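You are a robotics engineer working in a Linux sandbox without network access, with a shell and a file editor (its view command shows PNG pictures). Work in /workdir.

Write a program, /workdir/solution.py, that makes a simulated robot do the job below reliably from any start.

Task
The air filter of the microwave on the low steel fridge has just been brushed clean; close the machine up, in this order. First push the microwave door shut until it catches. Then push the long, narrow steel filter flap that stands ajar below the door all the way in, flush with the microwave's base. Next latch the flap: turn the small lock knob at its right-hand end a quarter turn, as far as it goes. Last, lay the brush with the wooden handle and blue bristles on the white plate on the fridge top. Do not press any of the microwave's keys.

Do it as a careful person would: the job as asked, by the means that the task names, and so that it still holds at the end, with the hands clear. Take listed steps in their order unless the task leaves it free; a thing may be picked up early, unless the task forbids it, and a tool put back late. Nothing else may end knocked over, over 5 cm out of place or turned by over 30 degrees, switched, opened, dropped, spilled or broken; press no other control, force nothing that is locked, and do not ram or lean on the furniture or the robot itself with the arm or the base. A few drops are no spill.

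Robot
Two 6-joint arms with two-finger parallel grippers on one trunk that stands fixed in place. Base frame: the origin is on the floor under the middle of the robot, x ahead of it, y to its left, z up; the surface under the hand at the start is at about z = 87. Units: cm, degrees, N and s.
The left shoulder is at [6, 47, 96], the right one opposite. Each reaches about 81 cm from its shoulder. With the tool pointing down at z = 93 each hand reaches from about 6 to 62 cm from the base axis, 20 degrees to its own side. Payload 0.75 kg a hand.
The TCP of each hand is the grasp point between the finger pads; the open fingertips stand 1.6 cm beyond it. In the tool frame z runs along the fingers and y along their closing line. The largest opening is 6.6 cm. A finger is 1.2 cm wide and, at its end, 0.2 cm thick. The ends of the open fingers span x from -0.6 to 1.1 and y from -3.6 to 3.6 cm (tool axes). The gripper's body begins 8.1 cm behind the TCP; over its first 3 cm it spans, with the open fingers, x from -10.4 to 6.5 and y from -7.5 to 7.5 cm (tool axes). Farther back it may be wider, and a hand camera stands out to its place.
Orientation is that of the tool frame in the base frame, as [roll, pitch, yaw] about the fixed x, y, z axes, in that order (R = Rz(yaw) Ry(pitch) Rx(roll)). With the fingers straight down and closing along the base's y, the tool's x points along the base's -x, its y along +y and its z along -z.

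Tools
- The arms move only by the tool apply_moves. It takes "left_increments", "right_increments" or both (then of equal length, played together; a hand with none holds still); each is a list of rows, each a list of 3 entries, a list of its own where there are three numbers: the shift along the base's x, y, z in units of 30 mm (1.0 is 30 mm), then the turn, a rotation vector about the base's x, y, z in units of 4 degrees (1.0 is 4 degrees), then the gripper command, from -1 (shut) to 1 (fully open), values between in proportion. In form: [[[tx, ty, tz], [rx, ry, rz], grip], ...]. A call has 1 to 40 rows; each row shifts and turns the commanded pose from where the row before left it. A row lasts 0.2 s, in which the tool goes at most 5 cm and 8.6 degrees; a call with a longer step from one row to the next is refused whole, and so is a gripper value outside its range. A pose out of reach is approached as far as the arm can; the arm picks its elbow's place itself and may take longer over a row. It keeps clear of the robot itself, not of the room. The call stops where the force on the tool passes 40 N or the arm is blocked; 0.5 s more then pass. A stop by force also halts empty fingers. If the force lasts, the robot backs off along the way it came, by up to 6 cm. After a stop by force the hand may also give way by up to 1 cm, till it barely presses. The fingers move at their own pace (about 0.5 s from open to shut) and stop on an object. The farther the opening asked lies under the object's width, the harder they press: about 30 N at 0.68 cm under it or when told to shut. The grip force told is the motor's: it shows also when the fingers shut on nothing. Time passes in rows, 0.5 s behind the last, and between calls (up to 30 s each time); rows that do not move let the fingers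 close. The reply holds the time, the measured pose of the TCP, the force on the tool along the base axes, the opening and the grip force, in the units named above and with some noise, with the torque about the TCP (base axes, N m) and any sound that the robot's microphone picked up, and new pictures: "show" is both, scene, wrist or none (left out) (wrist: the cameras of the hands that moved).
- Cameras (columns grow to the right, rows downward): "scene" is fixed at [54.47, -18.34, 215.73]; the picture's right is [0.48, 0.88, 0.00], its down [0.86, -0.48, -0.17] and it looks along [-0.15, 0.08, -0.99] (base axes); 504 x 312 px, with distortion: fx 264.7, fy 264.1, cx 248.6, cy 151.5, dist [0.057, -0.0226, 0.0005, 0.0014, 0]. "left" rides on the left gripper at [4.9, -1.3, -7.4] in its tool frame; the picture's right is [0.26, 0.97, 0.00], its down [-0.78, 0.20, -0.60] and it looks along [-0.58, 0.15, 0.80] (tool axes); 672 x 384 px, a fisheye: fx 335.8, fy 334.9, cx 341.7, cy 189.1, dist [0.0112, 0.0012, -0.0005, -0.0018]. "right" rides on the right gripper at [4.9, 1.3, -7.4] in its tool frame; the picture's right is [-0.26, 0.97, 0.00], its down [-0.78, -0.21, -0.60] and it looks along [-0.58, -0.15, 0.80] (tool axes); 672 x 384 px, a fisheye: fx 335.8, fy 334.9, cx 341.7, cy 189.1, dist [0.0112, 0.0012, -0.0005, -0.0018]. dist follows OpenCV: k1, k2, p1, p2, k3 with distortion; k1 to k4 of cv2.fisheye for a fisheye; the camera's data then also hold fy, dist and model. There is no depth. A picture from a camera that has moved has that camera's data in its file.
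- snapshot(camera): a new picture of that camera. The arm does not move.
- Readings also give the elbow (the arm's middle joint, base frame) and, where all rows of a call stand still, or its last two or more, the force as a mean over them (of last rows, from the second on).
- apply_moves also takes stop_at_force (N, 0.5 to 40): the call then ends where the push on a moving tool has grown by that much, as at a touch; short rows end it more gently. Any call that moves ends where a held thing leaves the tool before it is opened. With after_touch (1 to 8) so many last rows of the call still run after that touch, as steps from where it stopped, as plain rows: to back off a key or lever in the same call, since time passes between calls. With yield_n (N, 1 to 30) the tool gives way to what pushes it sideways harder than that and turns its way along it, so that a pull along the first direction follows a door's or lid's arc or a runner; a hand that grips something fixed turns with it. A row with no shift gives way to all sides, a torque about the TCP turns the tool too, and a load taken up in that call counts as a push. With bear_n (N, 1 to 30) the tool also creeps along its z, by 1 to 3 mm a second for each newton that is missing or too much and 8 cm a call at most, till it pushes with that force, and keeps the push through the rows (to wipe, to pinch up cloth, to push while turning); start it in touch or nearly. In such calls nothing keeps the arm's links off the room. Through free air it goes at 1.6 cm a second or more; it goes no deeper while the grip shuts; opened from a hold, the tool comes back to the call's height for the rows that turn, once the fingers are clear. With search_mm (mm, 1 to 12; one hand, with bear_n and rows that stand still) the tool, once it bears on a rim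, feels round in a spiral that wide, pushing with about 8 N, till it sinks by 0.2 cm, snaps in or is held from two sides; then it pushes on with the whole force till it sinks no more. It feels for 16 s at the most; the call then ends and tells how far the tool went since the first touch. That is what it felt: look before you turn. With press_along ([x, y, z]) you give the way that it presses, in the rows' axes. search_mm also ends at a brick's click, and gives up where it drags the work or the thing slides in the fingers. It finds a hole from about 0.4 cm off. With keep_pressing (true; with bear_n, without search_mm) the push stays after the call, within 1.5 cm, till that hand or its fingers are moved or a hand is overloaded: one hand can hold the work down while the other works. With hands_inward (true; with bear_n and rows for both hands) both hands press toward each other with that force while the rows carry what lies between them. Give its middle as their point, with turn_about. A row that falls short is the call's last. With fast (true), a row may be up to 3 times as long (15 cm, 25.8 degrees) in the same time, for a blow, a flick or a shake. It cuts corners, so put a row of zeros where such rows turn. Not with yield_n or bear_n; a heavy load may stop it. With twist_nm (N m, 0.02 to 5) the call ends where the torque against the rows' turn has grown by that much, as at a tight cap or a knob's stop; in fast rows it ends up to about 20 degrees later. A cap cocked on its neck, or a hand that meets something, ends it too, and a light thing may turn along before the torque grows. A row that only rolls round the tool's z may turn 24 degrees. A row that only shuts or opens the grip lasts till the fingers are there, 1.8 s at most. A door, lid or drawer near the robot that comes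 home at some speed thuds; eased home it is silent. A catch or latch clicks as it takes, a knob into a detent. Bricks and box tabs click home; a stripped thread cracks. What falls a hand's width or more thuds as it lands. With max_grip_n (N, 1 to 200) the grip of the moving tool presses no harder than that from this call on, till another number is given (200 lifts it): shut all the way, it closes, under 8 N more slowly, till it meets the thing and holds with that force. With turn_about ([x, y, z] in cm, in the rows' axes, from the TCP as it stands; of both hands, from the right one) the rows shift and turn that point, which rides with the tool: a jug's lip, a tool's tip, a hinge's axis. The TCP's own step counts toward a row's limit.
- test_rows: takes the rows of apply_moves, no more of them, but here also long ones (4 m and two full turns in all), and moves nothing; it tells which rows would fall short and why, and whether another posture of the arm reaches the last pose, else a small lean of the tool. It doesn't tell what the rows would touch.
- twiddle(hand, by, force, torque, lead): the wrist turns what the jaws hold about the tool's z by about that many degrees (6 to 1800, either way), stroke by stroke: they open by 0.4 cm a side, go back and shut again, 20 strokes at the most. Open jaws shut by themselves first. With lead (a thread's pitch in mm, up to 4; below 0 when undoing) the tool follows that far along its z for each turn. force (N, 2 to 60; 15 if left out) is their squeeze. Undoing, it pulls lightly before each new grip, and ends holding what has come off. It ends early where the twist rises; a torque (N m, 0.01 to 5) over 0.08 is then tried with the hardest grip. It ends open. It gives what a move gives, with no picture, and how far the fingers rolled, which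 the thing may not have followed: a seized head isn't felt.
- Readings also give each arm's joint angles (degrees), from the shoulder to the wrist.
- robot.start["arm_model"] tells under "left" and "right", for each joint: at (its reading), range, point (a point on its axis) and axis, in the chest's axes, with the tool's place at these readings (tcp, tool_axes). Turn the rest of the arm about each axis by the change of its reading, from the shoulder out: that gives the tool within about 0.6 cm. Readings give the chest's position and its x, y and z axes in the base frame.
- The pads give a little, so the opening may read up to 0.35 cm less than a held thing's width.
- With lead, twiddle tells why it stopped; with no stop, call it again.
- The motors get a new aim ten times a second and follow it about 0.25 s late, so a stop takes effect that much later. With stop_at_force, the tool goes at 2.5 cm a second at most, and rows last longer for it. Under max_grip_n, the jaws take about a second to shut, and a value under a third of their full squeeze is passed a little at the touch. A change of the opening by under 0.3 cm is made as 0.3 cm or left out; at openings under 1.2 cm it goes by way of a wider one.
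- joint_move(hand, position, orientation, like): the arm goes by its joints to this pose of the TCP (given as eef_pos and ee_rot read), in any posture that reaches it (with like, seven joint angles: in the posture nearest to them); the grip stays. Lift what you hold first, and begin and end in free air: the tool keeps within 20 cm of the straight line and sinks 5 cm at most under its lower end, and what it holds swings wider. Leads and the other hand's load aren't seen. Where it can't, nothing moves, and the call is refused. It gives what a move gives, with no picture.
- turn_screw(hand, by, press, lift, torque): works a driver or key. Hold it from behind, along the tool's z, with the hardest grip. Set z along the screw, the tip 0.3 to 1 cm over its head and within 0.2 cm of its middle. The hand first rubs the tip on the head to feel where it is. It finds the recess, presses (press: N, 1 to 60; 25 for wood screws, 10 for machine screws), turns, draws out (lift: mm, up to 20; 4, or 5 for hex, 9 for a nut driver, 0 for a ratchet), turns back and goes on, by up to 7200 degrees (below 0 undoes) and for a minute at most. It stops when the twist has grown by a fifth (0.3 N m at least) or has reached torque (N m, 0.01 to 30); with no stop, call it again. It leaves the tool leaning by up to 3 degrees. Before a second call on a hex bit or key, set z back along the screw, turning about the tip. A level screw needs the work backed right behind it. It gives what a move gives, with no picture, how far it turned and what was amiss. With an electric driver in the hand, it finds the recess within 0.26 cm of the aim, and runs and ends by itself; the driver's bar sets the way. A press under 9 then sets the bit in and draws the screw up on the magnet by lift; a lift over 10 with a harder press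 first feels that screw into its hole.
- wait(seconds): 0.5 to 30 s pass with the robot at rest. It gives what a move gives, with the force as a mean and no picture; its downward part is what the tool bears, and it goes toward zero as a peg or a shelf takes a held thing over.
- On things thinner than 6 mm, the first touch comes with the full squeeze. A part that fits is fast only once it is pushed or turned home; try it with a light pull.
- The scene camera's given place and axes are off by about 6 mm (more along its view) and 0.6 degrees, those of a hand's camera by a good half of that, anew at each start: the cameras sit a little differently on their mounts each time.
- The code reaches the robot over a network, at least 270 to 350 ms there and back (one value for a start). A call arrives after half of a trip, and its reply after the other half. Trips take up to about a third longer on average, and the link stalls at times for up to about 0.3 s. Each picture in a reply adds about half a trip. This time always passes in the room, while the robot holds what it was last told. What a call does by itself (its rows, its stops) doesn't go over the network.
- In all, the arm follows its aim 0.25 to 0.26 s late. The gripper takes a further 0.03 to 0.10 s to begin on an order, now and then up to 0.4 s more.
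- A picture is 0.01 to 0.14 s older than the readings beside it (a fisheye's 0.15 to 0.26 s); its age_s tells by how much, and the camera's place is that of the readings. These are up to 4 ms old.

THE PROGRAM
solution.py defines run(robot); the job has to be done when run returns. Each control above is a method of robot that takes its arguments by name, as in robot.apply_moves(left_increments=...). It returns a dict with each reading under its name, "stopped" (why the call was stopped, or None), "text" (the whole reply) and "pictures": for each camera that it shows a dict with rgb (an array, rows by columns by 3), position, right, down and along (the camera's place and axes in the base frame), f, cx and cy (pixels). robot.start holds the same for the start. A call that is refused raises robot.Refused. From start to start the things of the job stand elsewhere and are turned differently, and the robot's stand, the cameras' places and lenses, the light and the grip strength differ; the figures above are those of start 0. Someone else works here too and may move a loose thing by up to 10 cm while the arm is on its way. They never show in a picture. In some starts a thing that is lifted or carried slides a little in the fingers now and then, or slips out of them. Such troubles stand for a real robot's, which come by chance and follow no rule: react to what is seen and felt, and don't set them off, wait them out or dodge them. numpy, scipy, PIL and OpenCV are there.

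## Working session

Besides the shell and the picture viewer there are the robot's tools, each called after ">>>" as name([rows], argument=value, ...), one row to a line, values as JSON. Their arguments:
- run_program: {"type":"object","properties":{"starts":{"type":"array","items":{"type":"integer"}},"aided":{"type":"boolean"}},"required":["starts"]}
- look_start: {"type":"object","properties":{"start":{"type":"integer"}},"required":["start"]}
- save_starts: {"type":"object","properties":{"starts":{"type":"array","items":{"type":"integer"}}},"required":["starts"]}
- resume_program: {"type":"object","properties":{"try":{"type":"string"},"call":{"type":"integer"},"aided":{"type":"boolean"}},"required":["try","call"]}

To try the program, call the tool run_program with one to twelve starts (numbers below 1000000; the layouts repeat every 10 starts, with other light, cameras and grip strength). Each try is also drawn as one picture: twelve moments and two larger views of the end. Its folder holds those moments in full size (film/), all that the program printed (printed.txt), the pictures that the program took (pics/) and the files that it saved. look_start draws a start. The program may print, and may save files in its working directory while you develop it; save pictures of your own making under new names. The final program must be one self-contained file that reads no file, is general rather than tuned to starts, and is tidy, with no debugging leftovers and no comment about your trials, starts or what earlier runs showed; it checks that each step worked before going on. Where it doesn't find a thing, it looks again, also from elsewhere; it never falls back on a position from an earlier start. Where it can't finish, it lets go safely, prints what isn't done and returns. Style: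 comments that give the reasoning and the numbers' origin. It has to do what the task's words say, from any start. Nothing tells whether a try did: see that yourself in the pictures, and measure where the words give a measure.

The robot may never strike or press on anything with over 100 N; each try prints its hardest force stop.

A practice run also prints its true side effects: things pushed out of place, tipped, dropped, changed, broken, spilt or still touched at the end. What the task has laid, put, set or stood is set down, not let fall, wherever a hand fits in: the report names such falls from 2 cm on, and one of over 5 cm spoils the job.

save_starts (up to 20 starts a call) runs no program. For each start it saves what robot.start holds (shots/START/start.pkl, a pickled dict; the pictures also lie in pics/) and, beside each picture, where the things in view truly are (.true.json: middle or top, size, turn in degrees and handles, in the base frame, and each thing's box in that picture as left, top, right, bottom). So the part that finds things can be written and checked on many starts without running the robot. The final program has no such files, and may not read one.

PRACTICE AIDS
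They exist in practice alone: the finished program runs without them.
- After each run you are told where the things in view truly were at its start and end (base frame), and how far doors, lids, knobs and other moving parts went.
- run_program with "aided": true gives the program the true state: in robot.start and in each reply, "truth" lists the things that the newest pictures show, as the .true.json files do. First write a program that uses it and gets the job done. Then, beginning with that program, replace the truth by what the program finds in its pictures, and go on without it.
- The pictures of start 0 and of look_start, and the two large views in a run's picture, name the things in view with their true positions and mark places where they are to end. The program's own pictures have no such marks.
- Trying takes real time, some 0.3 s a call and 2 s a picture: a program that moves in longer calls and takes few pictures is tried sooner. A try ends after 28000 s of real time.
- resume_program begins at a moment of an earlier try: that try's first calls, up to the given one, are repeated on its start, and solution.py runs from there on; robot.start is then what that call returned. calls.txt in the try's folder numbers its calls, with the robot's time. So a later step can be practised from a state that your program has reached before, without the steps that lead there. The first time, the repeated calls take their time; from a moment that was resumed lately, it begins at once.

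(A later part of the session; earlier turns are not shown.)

```bash
cd /workdir && ls && ls src && cat src/build.sh src/final.sh && cat src/x9.py && wc -l src/*.py final_v1.py
```

```text
brief.py
cal1.py
cams.pkl
e1.py
e2.py
e3.py
e4.py
e5.py
final_v1.py
geo.py
jo.pkl
jo.py
kin.py
kp.py
lg.py
lib0.py
lv.py
mont.py
mount.py
notes.py
pics
plate_track.py
pnp7.pkl
rect.py
runs
sheet.py
shots
solution.py
src
src_v1
start0
summ.py
t.py
t_661.py
t_K.py
t_b.py
t_ba.py
t_ekf.py
t_h.py
t_held.py
t_jo.py
t_jo2.py
t_jo3.py
t_k.py
t_mc.py
t_mount.py
t_plan.py
t_pnp.py
t_roll.py
t_route.py
t_slip.py
t_things.py
t_why.py
v.py
a_base.py
b_keys.py
build.sh
c_hand.py
d_door.py
dev.py
e_knobeye.py
f_flap.py
final.sh
g_old.py
g_things.py
h_brush.py
head.py
resume.py
x1.py
x2.py
x3.py
x4.py
x5.py
x6.py
x7.py
x8.py
x9.py
z_run.py
#!/bin/bash
cd /workdir/src; cat a_base.py b_keys.py e_knobeye.py c_hand.py d_door.py f_flap.py g_things.py h_brush.py resume.py $1 dev.py > ../solution.py
#!/bin/bash
cd /workdir/src; cat head.py a_base.py b_keys.py e_knobeye.py c_hand.py d_door.py f_flap.py g_things.py h_brush.py z_run.py | grep -vE '^\s*(st\(|DBG|SHOW)' > ../solution.py
python3 - <<'X'
s=open('/workdir/solution.py').read()
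import re
s=re.sub(r'\n{4,}','\n\n\n',s)
open('/workdir/solution.py','w').write(s)
X


def leave_at(h, r, bearing, yaw):
    job = BrushJob(h); job.survey()
    place = job.plate + r * rot('z', bearing)[:, 0]
    goal = aloft((place, rot('z', yaw)))
    for astride, job.hold in holds():
        tool = compose(job.brush, astride)
        if shove(job.brush, astride, job.hold, job.plate) == 0 and way_is_free(h, [backed(tool, 9), tool, compose(aloft(job.brush), job.hold), compose(goal, job.hold)]): break
    try:
        job.take(astride); job.move(compose(goal, job.hold))
    except GiveUp as e: print('leave', e)
    h.move(opening=ASTRIDE, rest=4); h.go(backed(h.pose, 8), within=2); h.move(opening=OPEN, rest=1)
    NOTES.append('LEFT AT %s %s %s' % (r, bearing, yaw))

def run(robot):
    h = resumed(robot, RESUME[0], RESUME[1]); SHOW[0] = False
    for spot in SPOTS:
        leave_at(h, *spot)
        try: BrushJob(h).run()
        except GiveUp as e: print('GAVE UP', spot, e); return
        print('done', spot)
RESUME = '016_start7', 55
SPOTS = [(11.5, 180, 90), (9, 185, 75), (12.6, 190, 60), (14.5, 195, 66), (11.2, 190, 56)]
   220 src/a_base.py
    82 src/b_keys.py
   170 src/c_hand.py
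    54 src/d_door.py
    29 src/dev.py
    52 src/e_knobeye.py
    98 src/f_flap.py
   127 src/g_old.py
   156 src/g_things.py
   275 src/h_brush.py
     9 src/head.py
    19 src/resume.py
    22 src/x1.py
    28 src/x2.py
    34 src/x3.py
     6 src/x4.py
     9 src/x5.py
     6 src/x6.py
     9 src/x7.py
     4 src/x8.py
    24 src/x9.py
    25 src/z_run.py
  1039 final_v1.py
  2497 total
```

```bash
cd /workdir && cat src/g_things.py src/h_brush.py
```

```text
# ---------------------------------------------------------------- seeing the brush and the plate

# A pose of the brush is the middle of its underside, and axes with x toward the bristles. Sizes are measured.
TABLE = -1.68  # the fridge top, in the machine's frame
BRUSH_END, BRUSH_NECK, BRUSH_AXIS = 10.3, 4.6, 0.55  # from its middle: tip and root of the head; its axis' height
# Its cross-sections from the handle's end on: place, width and thickness.
BRUSH_SECTIONS = [(-BRUSH_END, 0.7, 0.8), (-9.7, 1.7, 0.8), (1, 1.75, 0.8), (BRUSH_NECK, 2.4, 0.8),
                  (BRUSH_NECK, 3.6, 1.1), (BRUSH_END, 3.6, 0.8)]
PLATE_RADIUS, RIM_HEIGHT = 9.9, 2.0


def fridge_top(height, scale):
    """Points over the fridge top before and right of the microwave, with a margin; `scale` to the cm."""
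    y, x = np.mgrid[-48:24:1 / scale, -36:60:1 / scale]
    return np.stack([x, y, TABLE + height + 0 * x], -1)


def unhidden(view, points):
    """1 for points that the view shows, 0 for those outside its frame or behind the black arm."""
    value = cv2.GaussianBlur(view.rgb.max(2), (0, 0), 0.7)
    lit = cv2.erode((value > 0.45 * np.percentile(value, 75)).astype(np.uint8), np.ones((3, 3)), borderValue=0)
    return (view.sample(points, lit) > 0.9) * ((points - view.place) @ view.axes[:, 2] > 0).astype(np.float32)


def find_plate(view, near=None):
    """The place of the plate's middle on the fridge top, or None: a circle of its size, brighter inside.
    With `near`, it is sought within 13 cm of there."""
    scale = 4
    grid, reach = fridge_top(RIM_HEIGHT, scale), int((PLATE_RADIUS + 1) * scale)
    grey = np.log(cv2.GaussianBlur(view.rgb.astype(np.float32).mean(2), (0, 0), 0.7) + 10)
    down, right = np.gradient(cv2.GaussianBlur(view.sample(grid, grey), (0, 0), 1.0))
    # Faint edges count nearly as much as strong ones, so the score is about the share of the rim that is seen.
    weight = cv2.erode(unhidden(view, grid), np.ones((3, 3))) / (np.hypot(down, right) + 0.012)
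    v, u = np.mgrid[-reach:reach + 1, -reach:reach + 1] / scale
    radius = np.hypot(u, v) + 1e-9
    ring = np.exp(-((radius - PLATE_RADIUS) / 0.3) ** 2)
    ring /= radius * ring.sum()
    scores = sum(cv2.matchTemplate(np.float32(slope * weight), np.float32(-ring * c), cv2.TM_CCORR)
                 for slope, c in ((right, u), (down, v)))
    if near is not None:
        scores *= np.linalg.norm((grid - near)[reach:-reach, reach:-reach, :2], axis=2) < 13
    score, place = peak(scores)
    DBG.append(('plate', round(float(score), 2)))
    # The microwave's edges score up to 0.4, those round the plate up to 0.3, the plate in full view over 0.55.
    return np.r_[grid[0, 0, :2] + (place + reach) / scale, TABLE] if score > (0.45 if near is None else 0.35) else None


def ground(points, plate, margin=0.0):
    """The height of the fridge top or the plate under points, with the plate's rim taken `margin` wider.
    Its floor is 0.35 cm high and 6.5 cm in radius, and rises from there to the rim."""
    radii = np.linalg.norm((points - plate)[:, :2], axis=1)
    profile = [6.5, PLATE_RADIUS - 0.3, PLATE_RADIUS + margin], [0.35, RIM_HEIGHT, RIM_HEIGHT]
    return TABLE + np.interp(radii, *profile, right=0)


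def at_rest(place, yaw, plate):
    """The pose in which the brush comes to rest at a place: as low as the fridge top and the plate let it."""
    along, slopes = np.linspace(-BRUSH_END, BRUSH_END, 104), np.linspace(-0.15, 0.15, 61)
    under = ground(place + np.outer(along, rot('z', yaw)[:, 0]), plate)
    heights = (under - np.outer(slopes, along)).max(1) + 0.01 * np.abs(slopes)
    return np.r_[place[:2], heights.min()], rot('z', yaw) @ rot('y', -np.degrees(slopes[heights.argmin()]))


def warmth(view):
    """How far red is above both green and blue, or below both: about 0.33 on the wood, -0.22 on the bristles,
    0 on steel and china, and little on yellow or green things."""
    red, green, blue = np.moveaxis(cv2.GaussianBlur(view.rgb.astype(np.float32), (0, 0), 0.7) + 1, -1, 0)
    excess = [2 * (red - green) / (red + green), (red - blue) / (red + blue)]
    excess = [e - np.median(e[red > np.median(red)]) for e in excess]  # less the colour cast
    return np.clip(np.median(excess + [0 * red], 0), -0.25, 0.35)


def brush_drawing(along, across, soft, eye=(0, 0, 1e3), roll=0):
    """The brush's warmth at places in the level plane through its axis, as seen from `eye`, with edges
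    `soft` cm wide. `roll` turns the brush about its axis."""
    scale, corner = 20, np.array([-14, -5])  # the canvas has room for slanting views
    canvas = np.zeros(-2 * scale * corner[::-1], np.float32)
    pieces = np.stack([BRUSH_SECTIONS[:-1], BRUSH_SECTIONS[1:]], 1)
    for ends in sorted(pieces, key=lambda ends: -abs(ends[:, 0].mean() - eye[0])):  # near pieces hide far ones
        points = np.array([(x, i * width / 2, j * thickness / 2) for x, width, thickness in ends
                           for i, j in product((-1, 1), repeat=2)]) @ rot('x', roll).T
        points += (eye - points) * (points[:, 2] / (points[:, 2] - eye[2]))[:, None]
        outline = cv2.convexHull(np.round((points[:, :2] - corner) * scale).astype(np.int32))
        cv2.fillConvexPoly(canvas, outline, 0.33 if ends[0, 0] < BRUSH_NECK else -0.22)
    canvas = cv2.GaussianBlur(canvas, (0, 0), 0.8 * soft * scale)
    return map_coordinates(canvas, [(across - corner[1]) * scale, (along - corner[0]) * scale], order=1)


def fit_brush(view, brush, spread, roll=0):
    """The pose near a guess that suits the picture best, and how well it does (1 at best, 0 if mostly hidden).

    `spread` tells how far the guess may be off along the brush's axes (cm), and about them (degrees).
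    `roll` turns the brush about its length, and is no part of its pose.
    """
    warm, (across, along) = warmth(view), np.mgrid[-3:3:0.1, -12:12:0.2]
    pose = lambda x: (brush[0] + brush[1] @ (x * spread)[:3], brush[1] @ from_rotvec((x * spread)[3:]))
    points = lambda x: pose(x)[0] + np.stack([along, across, BRUSH_AXIS + 0 * along], -1) @ pose(x)[1].T
    seen = lambda x: map_coordinates(warm, view.project(points(x)[known]).T[::-1], order=1, mode='nearest')
    x = np.zeros(6)
    for soft in (0.4, 0.15):
        eye = (view.place - pose(x)[0]) @ pose(x)[1] - [0, 0, BRUSH_AXIS]
        known, drawing = unhidden(view, points(x)) > 0, brush_drawing(along, across, soft, eye, roll)
        if (drawing[known] ** 2).sum() < 0.25 * (drawing ** 2).sum():
            return brush, 0.0
        misses = lambda x: np.r_[seen(x) - drawing[known], 0.3 * x]
        x = least_squares(misses, x, loss='soft_l1', f_scale=0.1, max_nfev=25).x
    quality = np.corrcoef(seen(x), drawing[known])[0, 1]
    DBG.append(('fit', roll, np.round(x * spread, 1), round(float(quality), 2)))
    return pose(x), quality


def match_brush(view, height):
    """Roughly the likeliest place and axes for a brush that lies `height` over the fridge top."""
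    scale, reach, matches = 2, 13, []
    v, u = np.mgrid[-reach * scale:reach * scale + 1, -reach * scale:reach * scale + 1] / scale
    grid = fridge_top(height + BRUSH_AXIS, scale)
    known = unhidden(view, grid)
    warm = view.sample(grid, warmth(view)) * known
    for yaw in range(0, 360, 6):
        along, across, _ = np.moveaxis(np.stack([u, v, 0 * u], -1) @ rot('z', yaw), -1, 0)
        drawing, window = brush_drawing(along, across, 0.35), (abs(along) < 12.3) & (abs(across) < 3.5)
        match, seen, there = (cv2.matchTemplate(a, np.float32(b), cv2.TM_CCORR)
                              for a, b in ((warm, drawing), (known, drawing ** 2), (warm ** 2, window)))
        # The sum of squares that the brush explains, less half of what is left unexplained around it.
        # From afar its colours blur to as little as half their strength.
        strength = np.clip(match / (seen + 1e-3), 0.5, 1)
        matches.append((*peak(1.5 * strength * (2 * match - strength * seen) - 0.5 * there), yaw))
    _, place, yaw = max(matches, key=lambda m: m[0])
    return grid[0, 0] + np.r_[place / scale + reach, -BRUSH_AXIS], rot('z', yaw)


def find_brush(view, plate):
    """The pose of the brush where it lies (None if it is not seen), and whether it is rolled.

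    After a slip it may stand on its edge, or lean on the rim with its lower edge on the fridge top.
    The head's width then raises its middle by 0.85 cm and slants it by 3.5 degrees.
    """
    low, high, found = match_brush(view, 0), match_brush(view, RIM_HEIGHT), []
    # With its middle outside the plate, an end may as well lie under the rim as on it.
    outside = np.linalg.norm((low[0] - plate)[:2]) > PLATE_RADIUS
    rolls = (0, 90, 50, -50) if outside else (0, 90)
    for brush, on_table, roll in [(high, False, 0)] + [(low, outside, roll) for roll in rolls]:
        for _ in range(2):  # where it lies decides its height, and its height where it seems to lie
            yaw = heading_of(brush[1][:, 0])
            rest = (np.r_[brush[0][:2], TABLE], rot('z', yaw)) if on_table else at_rest(brush[0], yaw, plate)
            if roll:
                rest = rest[0] + [0, 0, 0.85], rest[1] @ rot('y', -3.5)
            brush, quality = fit_brush(view, rest, [3, 3, 0, 0, 0, 20], roll)
        # Seen from the side, rolled looks much like flat; it is rare, so it has to suit clearly better.
        found.append((quality - 0.02 * bool(roll), brush, bool(roll)))
    quality, brush, rolled = max(found, key=lambda f: f[0])
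    DBG.append(('brush', [round(float(f[0]), 2) for f in found]))
    return (brush, rolled) if quality > 0.8 else (None, False)
DBG = []


# ---------------------------------------------------------------- planning the brush's way

LOW_TIP = np.array([0.86, 0, 1.6])  # midway between the fingers' lowest corners, in the tool frame
# The outermost points of the gripper: fingers, rail, camera and the box on its top.
GRIPPER = np.array([(x, side * y, z) for side in (-1, 1) for x, y, z in (
    (0, 3.6, 1.6), (0, 5.5, -3.5), (0, 7.5, -7.5), (0, 7.5, -10.5),
    (6.5, 3.4, -8.1), (-10.4, 2.1, -8.1), (-10.4, 2.1, -13))])
ASTRIDE = 5.0  # the opening round the handle: 1.6 cm free on each side, and little to touch the plate with
# The least that the grip reads on the handle's 0.8 cm thickness, on its 1.75 cm width, and on the head.
ON_EDGE, FLAT, BY_HEAD = 0.4, 1.5, 2.8
# The fingers' last 3 cm at that opening; they thicken outward by 0.6 cm for each centimetre.
FINGERS = np.array([(x, side * (ASTRIDE / 2 + 0.2 + 0.6 * back), 1.6 - back)
                    for x in (-0.2, 0.86) for side in (-1, 1) for back in np.arange(0, 3.1, 0.5)])
CARRY = 4.2  # the brush rides this high: 2 cm clear of the rim, and no higher, as a fall would harm it
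HANDY = np.array([-4, -17, TABLE])  # a place right of the microwave's corner where any hold is in reach
# From these poses the hand camera sees the free part of the fridge top, its front part and its far part.
LOOKOUTS = [(np.array(place, float), aim(pitch, heading)) for place, pitch, heading in (
    ((-18, -11, 26), 88, 0), ((-22, -10, 24), 100, 20), ((-6, -20, 22), 75, 0))]


def compose(a, b):
    """Pose b, which is given in the frame of pose a."""
    return a[0] + a[1] @ b[0], a[1] @ b[1]


def inverse(pose):
    return -pose[1].T @ pose[0], pose[1].T


def raised(pose, height):
    return pose[0] + [0, 0, height], pose[1]


def backed(pose, distance):
    """A tool pose drawn back along the fingers."""
    return pose[0] - distance * pose[1][:, 2], pose[1]


def aloft(brush):
    """The brush level and at carrying height over where it is."""
    return np.r_[brush[0][:2], TABLE + CARRY], rot('z', heading_of(brush[1][:, 0]))


def microwave_distance(points):
    """The least distance of the points from the microwave, whose door handle stands out by 5 cm."""
    x, y, z = np.transpose(points)
    return min(np.linalg.norm(np.maximum([front - x, side - y, z - 36], 0), axis=0).min()
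               for front, side in ((-0.5, -1.6), (-5.5, 8)))


def way_is_free(hand, goals, spare=3.0):
    """Whether the arm can go through the poses with its gripper and forearm clear of the microwave."""
    route = hand.route(*goals, spare=spare)
    for joints in route[1:] if route else []:
        pose, points, _ = hand.arm.chain(joints)
        place, turn = hand.to_machine(pose)
        forearm = [hand.to_machine((point, turn))[0] for point in np.linspace(points[2], points[4], 6)]
        # The forearm is taken by its middle line, so it needs its own radius more.
        if microwave_distance(place + GRIPPER @ turn.T) < 2 or microwave_distance(forearm) < 7:
            return False
    return route is not None


def holds():
    """Poses of the tool in the brush's frame before and after the fingers shut, best first.

    The fingers stand astride the handle, down to its underside, and lean along it one way or the other.
    Flatter fingers and a hold off the middle reach farther; under 45 degrees the camera would come too near
    the brush's head and the plate. Where the arm cannot line up with it, they turn the brush as they shut.
    """
    for skews in ((0,), (30, -30)):
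        for along, pitch, heading, skew in product((0, 3, -3, -6), (60, 55, 50, 65, 45, 70, 80), (0, 180), skews):
            yield [holding(LOW_TIP, [along, 0, 0], aim(pitch, heading + turn)) for turn in (skew, 0)]


def plan_carry(hand, brush, hold, plate, target, before=(), spare=3.0):
    """Poses of the tool that carry the brush from where it is to its rest at the target, or None."""
    outward = heading_of(target - hand.to_machine((hand.arm.points[1], np.eye(3)))[0])  # the arm reaches farthest so
    start = aloft(brush)
    for short, turn in ((0, 0), (0, -20), (0, 20), (2, 0)):
        # A centimetre off the plate's middle, the bristles lie inside the rim and the handle on it.
        yaw = outward + turn - heading_of(hold[1][:, 2])
        rest = at_rest(target - rot('z', yaw)[:, 0] - short * rot('z', outward)[:, 0], yaw, plate)
        # Straight there, or first away from the microwave's corner.
        for way in ([start, aloft(rest)], [start, (start[0] - [4, 7, 0], start[1]), aloft(rest)]):
            ends = [place + side * BRUSH_END * axes[:, 0] for a, b in zip(way, way[1:])
                    for place, axes in between(a, b, 3, 10) for side in (-1, 1)]
            goals = [compose(pose, hold) for pose in way + [rest]]
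            after = backed(goals[-1], 8), LOOKOUTS[0]
            if microwave_distance(ends) > 3 and way_is_free(hand, [*before, *goals, *after], spare):
                return goals
    return None


def from_plate(brush, plate):
    """The level way from the plate's middle to the nearest point of the brush's axis."""
    along = np.clip((plate - brush[0]) @ brush[1][:, 0], -BRUSH_END, BRUSH_END)
    return (brush[0] + along * brush[1][:, 0] - plate) * [1, 1, 0]


def plan_lift(brush, hold, plate):
    """Poses of the tool that raise the brush. On the fridge top its head may reach under the rim and
    would lift the plate, so it is first drawn 2.5 cm clear: half the head's width, and a margin."""
    way = from_plate(brush, plate)
    short = max(PLATE_RADIUS + 2.5 - np.linalg.norm(way), 0) if brush[0][2] < TABLE + 0.3 else 0
    clear = brush[0] + short * way / (np.linalg.norm(way) + 1e-9) + [0, 0, 0.3], brush[1]
    return [compose(pose, hold) for pose in (clear, aloft(clear))]


def shove(brush, astride, hold, plate):
    """By how many whole cm a hold might shove the plate, with the fingers or with the brush as they turn it.
    The rim is taken 1 cm wider, for the errors of sight; the arm gives by 0.4 cm where a finger lands."""
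    tool = compose(brush, astride)
    fingers = tool[0] + FINGERS @ tool[1].T
    fingers = fingers[fingers[:, 2] < ground(fingers, plate, 1) - 0.4]
    before, after = (np.linalg.norm(from_plate(pose, plate)) for pose in (brush, compose(tool, inverse(hold))))
    depths = PLATE_RADIUS + 1 - np.linalg.norm((fingers - plate)[:, :2], axis=1)
    return round(max(0, min(before, PLATE_RADIUS + 2) - after, *depths))


def plan_hold(hand, brush, plate):
    """A hold with which the arm can take the brush and lay it on the plate, or else at the handy place.
    The brush may lie right by the plate, so holds that would shove the plate come last."""
    choices = [(target, *poses) for target in (plate, HANDY) for poses in holds()]
    for target, astride, hold in sorted(choices, key=lambda choice: shove(brush, *choice[1:], plate)):
        tool = compose(brush, astride)
        way = [backed(tool, 9), tool, *plan_lift(compose(tool, inverse(hold)), hold, plate)]
        if way_is_free(hand, way) and plan_carry(hand, compose(way[-1], inverse(hold)), hold, plate, target, way):
            return astride, hold
    raise GiveUp('the arm cannot take the brush where it lies')


# ---------------------------------------------------------------- laying the brush on the plate

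class BrushJob:
    """Takes the brush to the plate. Either may be moved meanwhile and the brush may slip, so each
    step begins with a look, and after any surprise the job begins again with a survey."""

    def __init__(self, hand):
        self.hand = hand
        self.brush = self.plate = self.hold = None
        self.rolled = False
        self.scene_error = np.zeros(3)

    def run(self):
        for _ in range(10):
            self.survey()
            # Within 4.5 cm of the middle, the plate alone bears the brush.
            if np.linalg.norm((self.brush[0] - self.plate)[:2]) < 4.5 and not self.rolled:
                return
            astride, self.hold = plan_hold(self.hand, self.brush, self.plate)
            st(self.hand, 'hold', desc(astride))
            try:
                self.take(astride)
                self.carry()
            except GiveUp as trouble:
                print(f'Once more: {trouble}.')
            self.let_go()
        raise GiveUp('the brush does not come to lie on the plate')

    def views(self):
        """One view of the fridge top after another, for as long as more are asked for."""
        for lookout in LOOKOUTS:
            if way_is_free(self.hand, [lookout], 0):
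                self.hand.go(lookout, within=2)
                self.hand.look()
                yield self.hand.view()
        yield self.hand.scene_view()

    def survey(self):
        """Find the plate and the brush: with the hand camera from one place after another, else from above."""
        self.brush = self.plate = None
        for view in self.views():
            self.plate = find_plate(view) if self.plate is None else self.plate
            if self.plate is not None:
                self.brush, self.rolled = find_brush(view, self.plate)
            st(self.hand, 'survey', self.brush and self.brush[0], self.plate, [d for d in DBG if d[0] != 'fit'], tr(self.hand, 'pastry brush'), tr(self.hand, 'side plate')); DBG.clear()
            if self.brush:
                break
        else:
            raise GiveUp('the brush and the plate are not both in sight')
        # The scene camera misplaces things by up to 2 cm, but by the same each time.
        plate = find_plate(self.hand.scene_view(), self.plate)
        if plate is not None and np.linalg.norm(plate - self.plate) < 3:
            self.scene_error = plate - self.plate

    def take(self, astride):
        """Come down on the handle, looking at each stop, and grip it."""
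        hand = self.hand
        for distance, within in ((9, 1.5), (4, 0.7), (1.5, 0.25)):
            hand.go(backed(compose(self.brush, astride), distance), within=within, opening=ASTRIDE)
            hand.look()
            brush, self.rolled = find_brush(hand.view(), self.plate)
            st(hand, 'near', brush and (brush[0].round(2), round(heading_of(brush[1][:, 0]))), DBG[-1], tr(hand, 'pastry brush')); DBG.clear()
            # Looks from farther off are less exact; more than that means it has been moved.
            if not brush or np.linalg.norm(brush[0] - self.brush[0]) > 1 + 0.25 * distance:
                raise GiveUp('the brush is not where it was')
            self.brush = brush
        tool = compose(self.brush, astride)
        self.touch_down(tool, 0.6)
        hand.move(opening=0, rest=4, touching=True)
        self.brush = compose(tool, inverse(self.hold))
        st(hand, 'shut', hand.arm.read('finger_force'))
        if not ON_EDGE < hand.arm.read('grip_width') < BY_HEAD:
            raise GiveUp('the fingers missed the handle')
        if self.rolled or hand.arm.read('grip_width') < FLAT:
            self.tip_over()
            raise GiveUp('the brush did not lie flat')
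        self.move(*plan_lift(self.brush, self.hold, self.plate), step=1.0)

    def tip_over(self):
        """Let a rolled brush settle flat, by leaning it on toward the plate. On its edge it topples from
        20 degrees on; at 30, the lower finger needs 0.5 cm of lift to open in."""
        beside = (self.brush[0] - self.plate) @ self.brush[1][:, 1]
        # If it lies along the rim, first make room there for the head's width.
        shift = np.array([0, 4.5 * np.sign(beside) * (abs(beside) > 7), 0.5])
        leaning = compose(compose(self.brush, (shift, rot('x', 30 * np.sign(beside)))), self.hold)
        if way_is_free(self.hand, [leaning, backed(leaning, 8)], 0):
            self.move(leaning, step=1.0)
            self.hand.move(opening=3.5, rest=3, touching=True)
            self.hand.move(backed(leaning, 3), step=1.0)

    def carry(self):
        """Bring the brush over its place, following the plate and the brush's own slides in the fingers."""
        hand = self.hand
        for _ in range(10):
            hand.look()
            expected = compose(hand.pose, inverse(self.hold))
            brush, quality = fit_brush(hand.view(), expected, [1, 0.3, 0.3, 0, 8, 4])
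            st(hand, 'held', expected[0], brush[0], DBG[-1:], tr(hand, 'pastry brush')); DBG.clear()
            if quality < 0.7 or hand.arm.read('grip_width') < FLAT:
                raise GiveUp('the brush has slipped')
            self.hold = compose(inverse(brush), hand.pose)
            plate = find_plate(hand.scene_view(), self.plate)
            st(hand, 'plate', None if plate is None else plate - self.scene_error, DBG[-1:], tr(hand, 'side plate')); DBG.clear()
            if plate is not None and np.linalg.norm(plate - self.scene_error - self.plate) > 1:
                self.plate = plate - self.scene_error
            goals = plan_carry(hand, brush, self.hold, self.plate, self.plate, spare=1) \
                or plan_carry(hand, brush, self.hold, self.plate, HANDY, spare=1)
            if not goals:
                raise GiveUp('the arm cannot go on with this hold')
            path = [pose for a, b in zip([hand.pose] + goals, goals[:-1]) for pose in between(a, b, 2, 7)]
            if len(path) <= 2 and np.linalg.norm((path[-1][0] - hand.pose[0])[:2]) < 0.8:
                return
            # Go 20 cm at most between looks, and look 8 cm short of the end, before the arm hides the plate.
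            self.move(*(path[:-4][:10] if len(path) > 7 else path))

    def move(self, *goals, **options):
        """Move with the brush in hand; the robot stops the call if it slips out."""
        if not self.hand.move(*goals, rest=3, **options):
            raise GiveUp(self.hand.arm.reply['stopped'].split(';')[0])

    def touch_down(self, pose, reach):
        """Sink from `reach` over a pose to as far under it, till the tool stops following; then ease off.
        In free air it mostly follows to 0.15 cm; twice that is a push of about 5 N."""
        hand, level = self.hand, np.inf
        for height in np.arange(reach, -reach - 0.1, -0.3):
            free = hand.move(raised(pose, height), step=0.5, rest=3, touching=True)
            st(hand, 'h %.1f' % height, hand.pose[0] - raised(pose, height)[0])
            before, level = level, hand.pose[0][2]
            if not free or (level - pose[0][2] - height > 0.3 and before - level < 0.1):
                break
        hand.move(raised(hand.pose, 0.05), rest=1, touching=True)

    def let_go(self):
        """Set the brush down where it is, if it is held, and draw the fingers away."""
        hand = self.hand
        if hand.arm.opening == 0 and hand.arm.read('grip_width') > ON_EDGE:
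            brush = compose(hand.pose, inverse(self.hold))
            self.touch_down(compose(at_rest(brush[0], heading_of(brush[1][:, 0]), self.plate), self.hold), 0.9)
        hand.move(opening=ASTRIDE, rest=3, touching=True)
        hand.go(backed(hand.pose, 8), within=2, step=2.0)
        hand.move(opening=OPEN, rest=1)
```

>>> resume_program(try="016_start7", call=55, aided=true)

```text
start 7: the program ran to its end; ended at 822 s after 356 calls; force stops 0; side effects: none; picture: runs/022_start7/film.png
truly, at the start (base frame, cm): microwave door middle [37.5, 20.7, 107.2], turned to 20.0 degrees (shut 0.0, open 105.0); air filter flap middle [39.8, 15.0, 88.6], turned to 15.0 degrees (shut 0.0, open 60.0); filter lock knob middle [32.8, -9.1, 88.7], turned to 90.0 degrees (shut 0.0, open 90.0); pastry brush middle [44.3, -30.7, 87.6], turned 74.0 degrees; side plate middle [63.4, -27.6, 88.0], turned 71.0 degrees; number two key middle [44.0, -9.7, 113.1], slid to -0.0 (shut 0.0, open 0.2); number four key middle [44.0, -9.7, 109.6], slid to -0.0 (shut 0.0, open 0.2); number six key middle [44.0, -9.7, 106.1], slid to -0.0 (shut 0.0, open 0.2); number eight key middle [44.0, -9.7, 102.5], slid to -0.0 (shut 0.0, open 0.2); number zero key middle [44.0, -9.7, 99.0], slid to -0.0 (shut 0.0, open 0.2); ten more seconds key middle [44.0, -8.6, 96.2], slid to -0.0 (shut 0.0, open 0.2); chicken wing flat middle [55.9, 16.8, 96.3], turned -66.0 degrees
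truly, at the end (base frame, cm): microwave door middle [44.9, 19.4, 107.2], turned to 0.0 degrees (shut 0.0, open 105.0); air filter flap middle [46.6, 14.2, 88.6], turned to 0.0 degrees (shut 0.0, open 60.0); filter lock knob middle [46.1, -11.0, 88.6], turned to -0.0 degrees (shut 0.0, open 90.0); pastry brush middle [61.2, -28.5, 89.2], turned 19.0 degrees; side plate middle [63.0, -27.8, 88.0], turned 66.0 degrees; number two key middle [44.0, -9.7, 113.1], slid to -0.0 (shut 0.0, open 0.2); number four key middle [44.0, -9.7, 109.6], slid to -0.0 (shut 0.0, open 0.2); number one key middle [44.0, -7.4, 113.1], slid to -0.0 (shut 0.0, open 0.2); number six key middle [44.0, -9.7, 106.1], slid to -0.0 (shut 0.0, open 0.2); number three key middle [44.0, -7.4, 109.6], slid to -0.0 (shut 0.0, open 0.2); defrost key middle [44.0, -5.2, 113.8], slid to -0.0 (shut 0.0, open 0.2); half power key middle [44.0, -5.2, 111.8], slid to -0.0 (shut 0.0, open 0.2); number five key middle [44.0, -7.4, 106.1], slid to -0.0 (shut 0.0, open 0.2); medium power key middle [44.0, -5.2, 109.7], slid to -0.0 (shut 0.0, open 0.2); number eight key middle [44.0, -9.7, 102.5], slid to -0.0 (shut 0.0, open 0.2); full power key middle [44.0, -5.2, 107.7], slid to -0.0 (shut 0.0, open 0.2)
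truly, parts that move: microwave door turns from 0 (shut) to 105 (open) degrees: 20 at the start, 0 to 20 on the way, 0 at the end; air filter flap turns from 0 (shut) to 60 (open) degrees: 15 at the start, 0 to 15 on the way, 0 at the end; filter lock knob turns from 0 (shut) to 90 (open) degrees: 90 at the start, -0 to 90 on the way, -0 at the end; number two key slides from 0 (shut) to 2 (open) mm: -0 at the start, -0 to -0 on the way, -0 at the end; number four key slides from 0 (shut) to 2 (open) mm: -0 at the start, -0 to -0 on the way, -0 at the end; number six key slides from 0 (shut) to 2 (open) mm: -0 at the start, -0 to -0 on the way, -0 at the end; number eight key slides from 0 (shut) to 2 (open) mm: -0 at the start, -0 to -0 on the way, -0 at the end; number zero key slides from 0 (shut) to 2 (open) mm: -0 at the start, -0 to -0 on the way, -0 at the end
Once more: stopped in row 6 (right hand): the held thing left the tool.
done (11.5, 180, 90)
done (9, 185, 75)
Once more: the brush did not lie flat.
done (12.6, 190, 60)
done (14.5, 195, 66)
Once more: the brush did not lie flat.
done (11.2, 190, 56)
```

View /workdir/runs/022_start7/film.png

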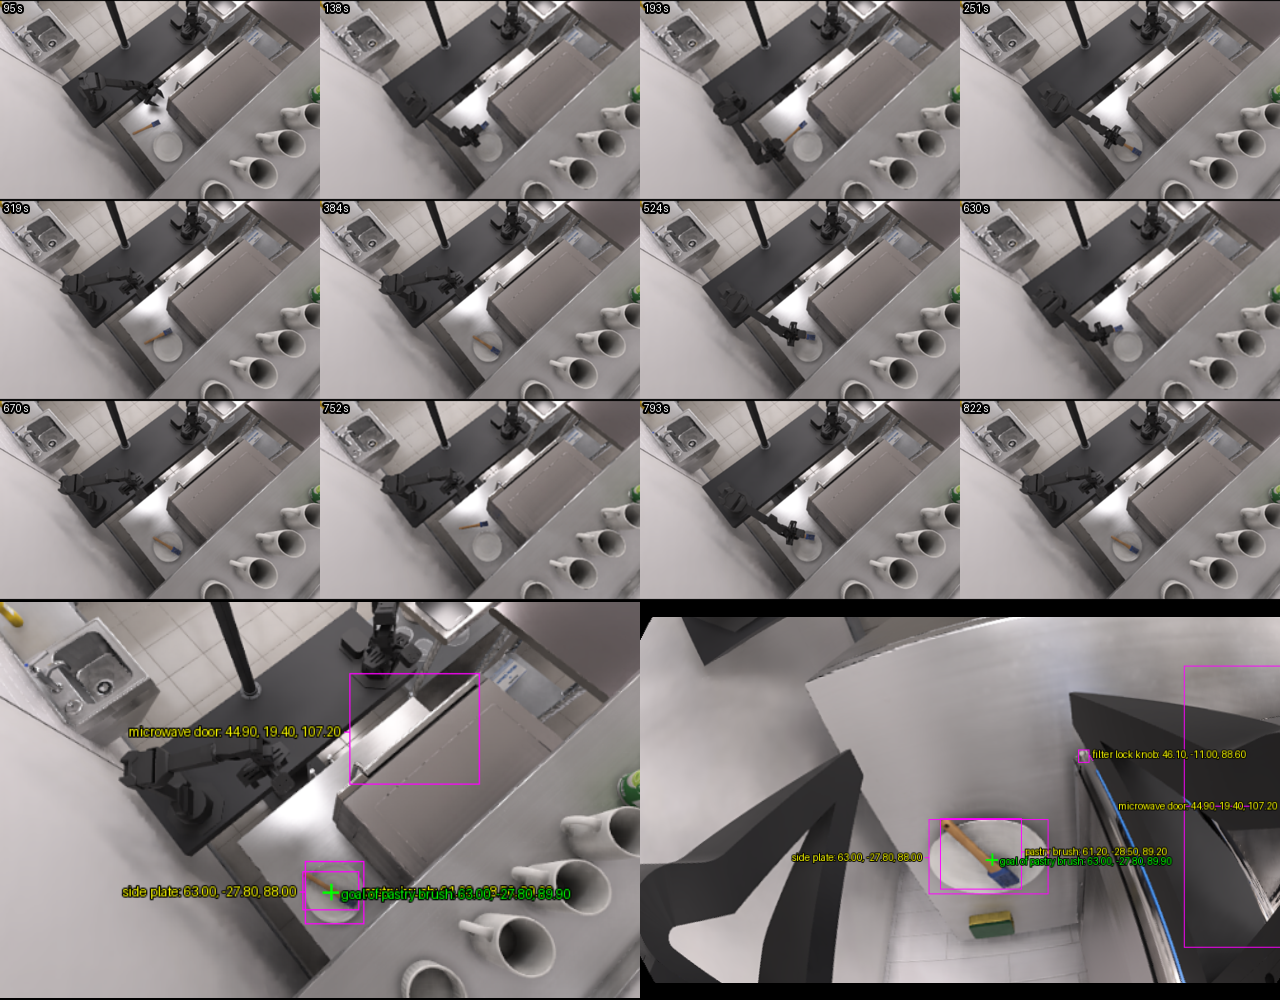

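```bash
cd /workdir && cat notes.py | head -30; python3 notes.py 022_start7 'LEFT|hold|survey' | cut -c1-260 | head -60
```

```text
import sys,glob,re
run=int(sys.argv[1]); pat=sys.argv[2]; starts=sys.argv[3:]
for d in sorted(glob.glob(f'/workdir/runs/{run:03d}_start*'),key=lambda d:int(d.split('start')[1])):
    if starts and d.split('start')[1] not in starts: continue
    print('==',d[-12:],open(d+'/printed.txt').read()[-700:].strip())
    for l in open(d+'/notes.txt'):
        if re.search(pat,l) or 'stopped' in l or 'thud' in l:
            l=re.sub(r'np.float64|array|[(),]','',l.strip()); l=re.sub(r'(\.\d\d)\d+',r'\1',l); l=re.sub(r'\[ +','[',re.sub(' +',' ',l)); print(re.sub(r'stopped in row.*measured one','STOP',l)[:230])Traceback (most recent call last):
  File "/workdir/notes.py", line 2, in <module>
    run=int(sys.argv[1]); pat=sys.argv[2]; starts=sys.argv[3:]
ValueError: invalid literal for int() with base 10: '022_start7'
```

```bash
cd /workdir && python3 notes.py 22 'LEFT|hold|survey' | cut -c1-230 | head -70
```

```text
== s/022_start7 Once more: stopped in row 6 (right hand): the held thing left the tool.
done (11.5, 180, 90)
done (9, 185, 75)
Once more: the brush did not lie flat.
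done (12.6, 190, 60)
done (14.5, 195, 66)
Once more: the brush did not lie flat.
done (11.2, 190, 56)
2 survey [0.4 -20. -1.68] [19.55 -16.71 -1.68] ['plate' 0.87 'brush' [0.97 0.97 0.96 0.78 0.93]] [0.4 -19.8 -1.1] 74.0 0 [19.5 -16.7 -0.7] 71.0 0 F [-6 -9 -10] 6.59
LEFT AT 11.5 180 90
22 survey [7.71 -16.68 -1.68] [19.81 -16.84 -1.68] ['plate' 0.8 'brush' [0.97 0.97 0.95 0.74 0.93]] [7.6 -16.5 -1.1] 90.0 0 [19.5 -16.7 -0.7] 71.0 0 F [-6 -10 -10] 6.59
23 hold 50 0 -6 F [-6 -10 -10] 6.59
42 survey [6.85 -17.01 -1.68] [19.92 -16.79 -1.68] ['plate' 0.81 'brush' [0.97 0.97 0.95 0.75 0.93]] [6.7 -16.8 -1.1] 91.0 0 [19.5 -16.7 -0.7] 71.0 0 F [-5 -10 -10] 6.58
43 hold 60 0 -6 F [-5 -10 -10] 6.58
75 survey [18.46 -17.41 0.2 ] [19.6 -16.67 -1.68] ['plate' 0.7 'brush' [0.95 0.95 0.88]] [18.7 -17.3 0.8] 19.0 1 [19.5 -16.7 -0.7] 71.0 0 F [-6 -8 -8] 6.59
78 survey [18.54 -17.39 0.19] [19.65 -16.7 -1.68] ['plate' 0.35 'plate' 0.7 'brush' [0.96 0.96 0.89]] [18.7 -17.3 0.8] 19.0 1 [19.5 -16.7 -0.7] 71.0 0 F [6 10 10] 6.59
LEFT AT 9 185 75
99 survey [10.38 -17.69 0.32] [19.61 -16.73 -1.68] ['plate' 0.73 'brush' [0.96 0.96 0.9]] [10.5 -17.5 0.8] 76.0 2 [19.5 -16.7 -0.7] 71.0 0 F [-6 -10 -10] 6.59
100 hold 60 0 0 F [-6 -10 -10] 6.59
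135 survey [18.06 -17.13 0.08] [19.77 -16.69 -1.68] ['plate' 0.75 'brush' [0.95 0.95 0.88]] [18. -17.1 0.7] 17.0 1 [19.5 -16.7 -0.7] 70.0 0 F [2 1 -6] 6.59
138 survey [17.99 -17.14 0.07] [19.79 -16.65 -1.68] ['plate' 0.38 'plate' 0.8 'brush' [0.95 0.95 0.89]] [18. -17.1 0.7] 17.0 1 [19.5 -16.7 -0.7] 70.0 0 F [6 10 6] 6.59
LEFT AT 12.6 190 60
159 survey [7.67 -17.98 -1.68] [19.81 -16.8 -1.68] ['plate' 0.79 'brush' [0.97 0.97 0.95 0.68 0.96]] [6.8 -17.6 -0.3] 63.0 45 [19.5 -16.7 -0.7] 70.0 0 F [-5 -9 -10] 6.59
160 hold 60 0 -3 F [-5 -9 -10] 6.59
181 survey [3.4 -16.29 -1.68] [19.63 -16.75 -1.68] ['plate' 0.84 'brush' [0.97 0.97 0.95 0.76 0.93]] [3.4 -16.1 -1.1] 64.0 0 [19.5 -16.7 -0.7] 70.0 0 F [-5 -8 -9] 6.59
182 hold 60 0 0 F [-5 -8 -9] 6.59
215 survey [17.97 -17.41 0.09] [19.74 -16.69 -1.68] ['plate' 0.76 'brush' [0.96 0.96 0.89]] [18.1 -17.3 0.6] 20.0 2 [19.6 -16.7 -0.7] 70.0 0 F [2 1 -3] 6.56
218 survey [18.04 -17.44 0.07] [19.81 -16.69 -1.68] ['plate' 0.39 'plate' 0.79 'brush' [0.95 0.95 0.88]] [18.1 -17.3 0.6] 20.0 2 [19.6 -16.7 -0.7] 70.0 0 F [7 12 8] 6.56
LEFT AT 14.5 195 66
239 survey [4.2 -20.88 -1.68] [19.89 -16.71 -1.68] ['plate' 0.8 'brush' [0.97 0.97 0.95 0.75 0.93]] [4.1 -20.7 -1.1] 70.0 0 [19.6 -16.7 -0.7] 70.0 0 F [-6 -10 -9] 6.59
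240 hold 60 0 0 F [-6 -10 -9] 6.59
273 survey [18.52 -17.2 0.11] [19.83 -16.63 -1.68] ['plate' 0.71 'brush' [0.96 0.96 0.88]] [18.6 -17.1 0.7] 19.0 1 [19.6 -16.7 -0.7] 70.0 0 F [2 1 -6] 6.58
276 survey [18.48 -17.2 0.15] [19.81 -16.67 -1.68] ['plate' 0.37 'plate' 0.71 'brush' [0.96 0.96 0.88]] [18.6 -17.1 0.7] 19.0 1 [19.6 -16.7 -0.7] 70.0 0 F [7 11 8] 6.58
LEFT AT 11.2 190 56
297 survey [8.17 -18.27 -0.19] [19.7 -16.56 -1.68] ['plate' 0.77 'brush' [0.98 0.95 0.95 0.71 0.95]] [8.2 -18.2 0.3] 60.0 16 [19.6 -16.7 -0.7] 70.0 0 F [-6 -10 -10] 6.56
298 hold 60 0 3 F [-6 -10 -10] 6.56
319 survey [2.89 -15.24 -1.68] [19.27 -17.02 -1.68] ['plate' 0.84 'brush' [0.97 0.97 0.94 0.76 0.92]] [2.9 -15. -1.2] 59.0 179 [19.1 -16.9 -0.7] 66.0 0 F [-6 -10 -9] 6.54
320 hold 60 0 0 F [-6 -10 -9] 6.54
355 survey [17.12 -17.64 -0.02] [19.21 -16.93 -1.68] ['plate' 0.83 'brush' [0.95 0.95 0.89]] [17.3 -17.6 0.5] 19.0 179 [19.1 -16.9 -0.7] 66.0 0 F [-4 -8 -8] 6.58
```

```bash
cd /workdir && python3 notes.py 22 '^(2[3-9]|3[0-9]|4[0-9]|5[0-9]|6[0-9]|7[0-5]) ' | cut -c1-230 | sed -n 8,70p; sed -n '85,100p' runs/022_start7/calls.txt | cut -c1-200
```

```text
done (11.2, 190, 56)
23 hold 50 0 -6 F [-6 -10 -10] 6.59
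25 near [8.06 -16.79 -1.68] 91 'brush' [0.98 0.98 0.72 0.9 0.86] [7.6 -16.5 -1.1] 90.0 0 F [-14 4 -1] 4.99
27 near [8.06 -16.71 -1.68] 90 'brush' [0.97 0.97 0.61 0.79 0.75] [7.6 -16.5 -1.1] 90.0 0 F [2 -2 5] 4.99
29 near [8.03 -16.76 -1.68] 90 'brush' [0.39 0.96 0.61 0.66 0.65] [7.6 -16.5 -1.1] 90.0 0 F [-1 0 5] 4.99
30 h 0.6 [0.19 0.18 0.21] F [-9 -1 2] 4.99
31 h 0.3 [0.07 0.07 0.1 ] F [0 2 4] 4.99
32 h 0.0 [0.01 0.06 0.15] F [2 0 5] 4.99
33 h -0.3 [0.01 0.04 0.3 ] F [2 -1 9] 5.02
34 h -0.6 [0.07 0.01 0.58] F [5 -4 14] 5.09
36 shut 24.7 F [5 0 0] 1.63
42 survey [6.85 -17.01 -1.68] [19.92 -16.79 -1.68] ['plate' 0.81 'brush' [0.97 0.97 0.95 0.75 0.93]] [6.7 -16.8 -1.1] 91.0 0 [19.5 -16.7 -0.7] 71.0 0 F [-5 -10 -10] 6.58
43 hold 60 0 -6 F [-5 -10 -10] 6.58
45 near [7.12 -17.16 -1.68] 91 'brush' [0.97 0.97 0.75 0.9 0.87] [6.7 -16.8 -1.1] 91.0 0 F [-15 1 -2] 4.98
47 near [7.18 -17.04 -1.68] 91 'brush' [0.97 0.97 0.56 0.87 0.82] [6.7 -16.8 -1.1] 91.0 0 F [1 -1 5] 4.98
49 near [7.16 -17.07 -1.68] 91 'brush' [0.97 0.97 0.59 0.75 0.71] [6.7 -16.8 -1.1] 91.0 0 F [0 -1 5] 4.98
50 h 0.6 [-0.09 -0.06 0.08] F [2 -1 5] 4.98
51 h 0.3 [0.02 -0.03 0.11] F [1 -1 5] 4.98
52 h 0.0 [-0.05 -0.07 0.04] F [4 -2 6] 4.98
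53 h -0.3 [-0.01 -0.05 0.34] F [-14 -2 5] 5.02
55 shut 24.9 F [6 0 0] 1.62
57 held [7.1 -17.14 2.29] [6.97 -17.16 2.2 ] ['fit' 0 [-0. 0.1 -0.1 -0. 1.6 0.9] 0.97] [6.6 -17. 2.7] 92.0 0 F [1 1 -10] 1.62
58 plate [20.01 -16.65 -1.68] ['plate' 0.65] [19.5 -16.7 -0.7] 71.0 0 F [1 1 -10] 1.62
60 held [15.13 -16.31 2.13] [15.11 -16.31 2.08] ['fit' 0 [-0. 0. -0. -0. -0.4 -0.1] 0.95] [14.9 -16.3 2.6] 46.0 1 F [13 1 -4] 1.62
61 plate [19.96 -16.67 -1.68] ['plate' 0.36] [19.5 -16.7 -0.7] 71.0 0 F [13 1 -4] 1.62
63 held [19.14 -17.2 2.89] [19.12 -17.17 2.84] ['fit' 0 [-0. 0. -0. -0. -0.1 -0.2] 0.94] [18.9 -17.3 3.4] 20.0 2 F [-12 -5 0] 1.62
64 plate None ['plate' 0.33] [19.5 -16.7 -0.7] 71.0 0 F [-12 -5 0] 1.62
65 h 0.9 [-0.12 0.07 -0.17] F [-1 0 5] 1.62
66 h 0.6 [-0.08 0.05 -0.09] F [2 2 5] 1.62
67 h 0.3 [-0.14 0. -0.14] F [2 1 5] 1.62
68 h 0.0 [-0.12 0.02 0.04] F [1 1 7] 1.62
69 h -0.3 [-0.07 0.01 0.32] F [1 0 10] 1.62
75 survey [18.46 -17.41 0.2 ] [19.6 -16.67 -1.68] ['plate' 0.7 'brush' [0.95 0.95 0.88]] [18.7 -17.3 0.8] 19.0 1 [19.5 -16.7 -0.7] 71.0 0 F [-6 -8 -8] 6.59
85 179.4 s apply_moves
86 180.8 s apply_moves
87 182.1 s apply_moves
88 183.3 s apply_moves
89 184.8 s apply_moves
90 186.1 s apply_moves
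91 187.3 s apply_moves
92 190.0 s apply_moves
93 191.4 s apply_moves
94 193.3 s apply_moves
95 194.6 s apply_moves
96 198.5 s apply_moves
97 199.5 s apply_moves
98 204.4 s snapshot
99 208.7 s apply_moves
100 209.8 s apply_moves
```

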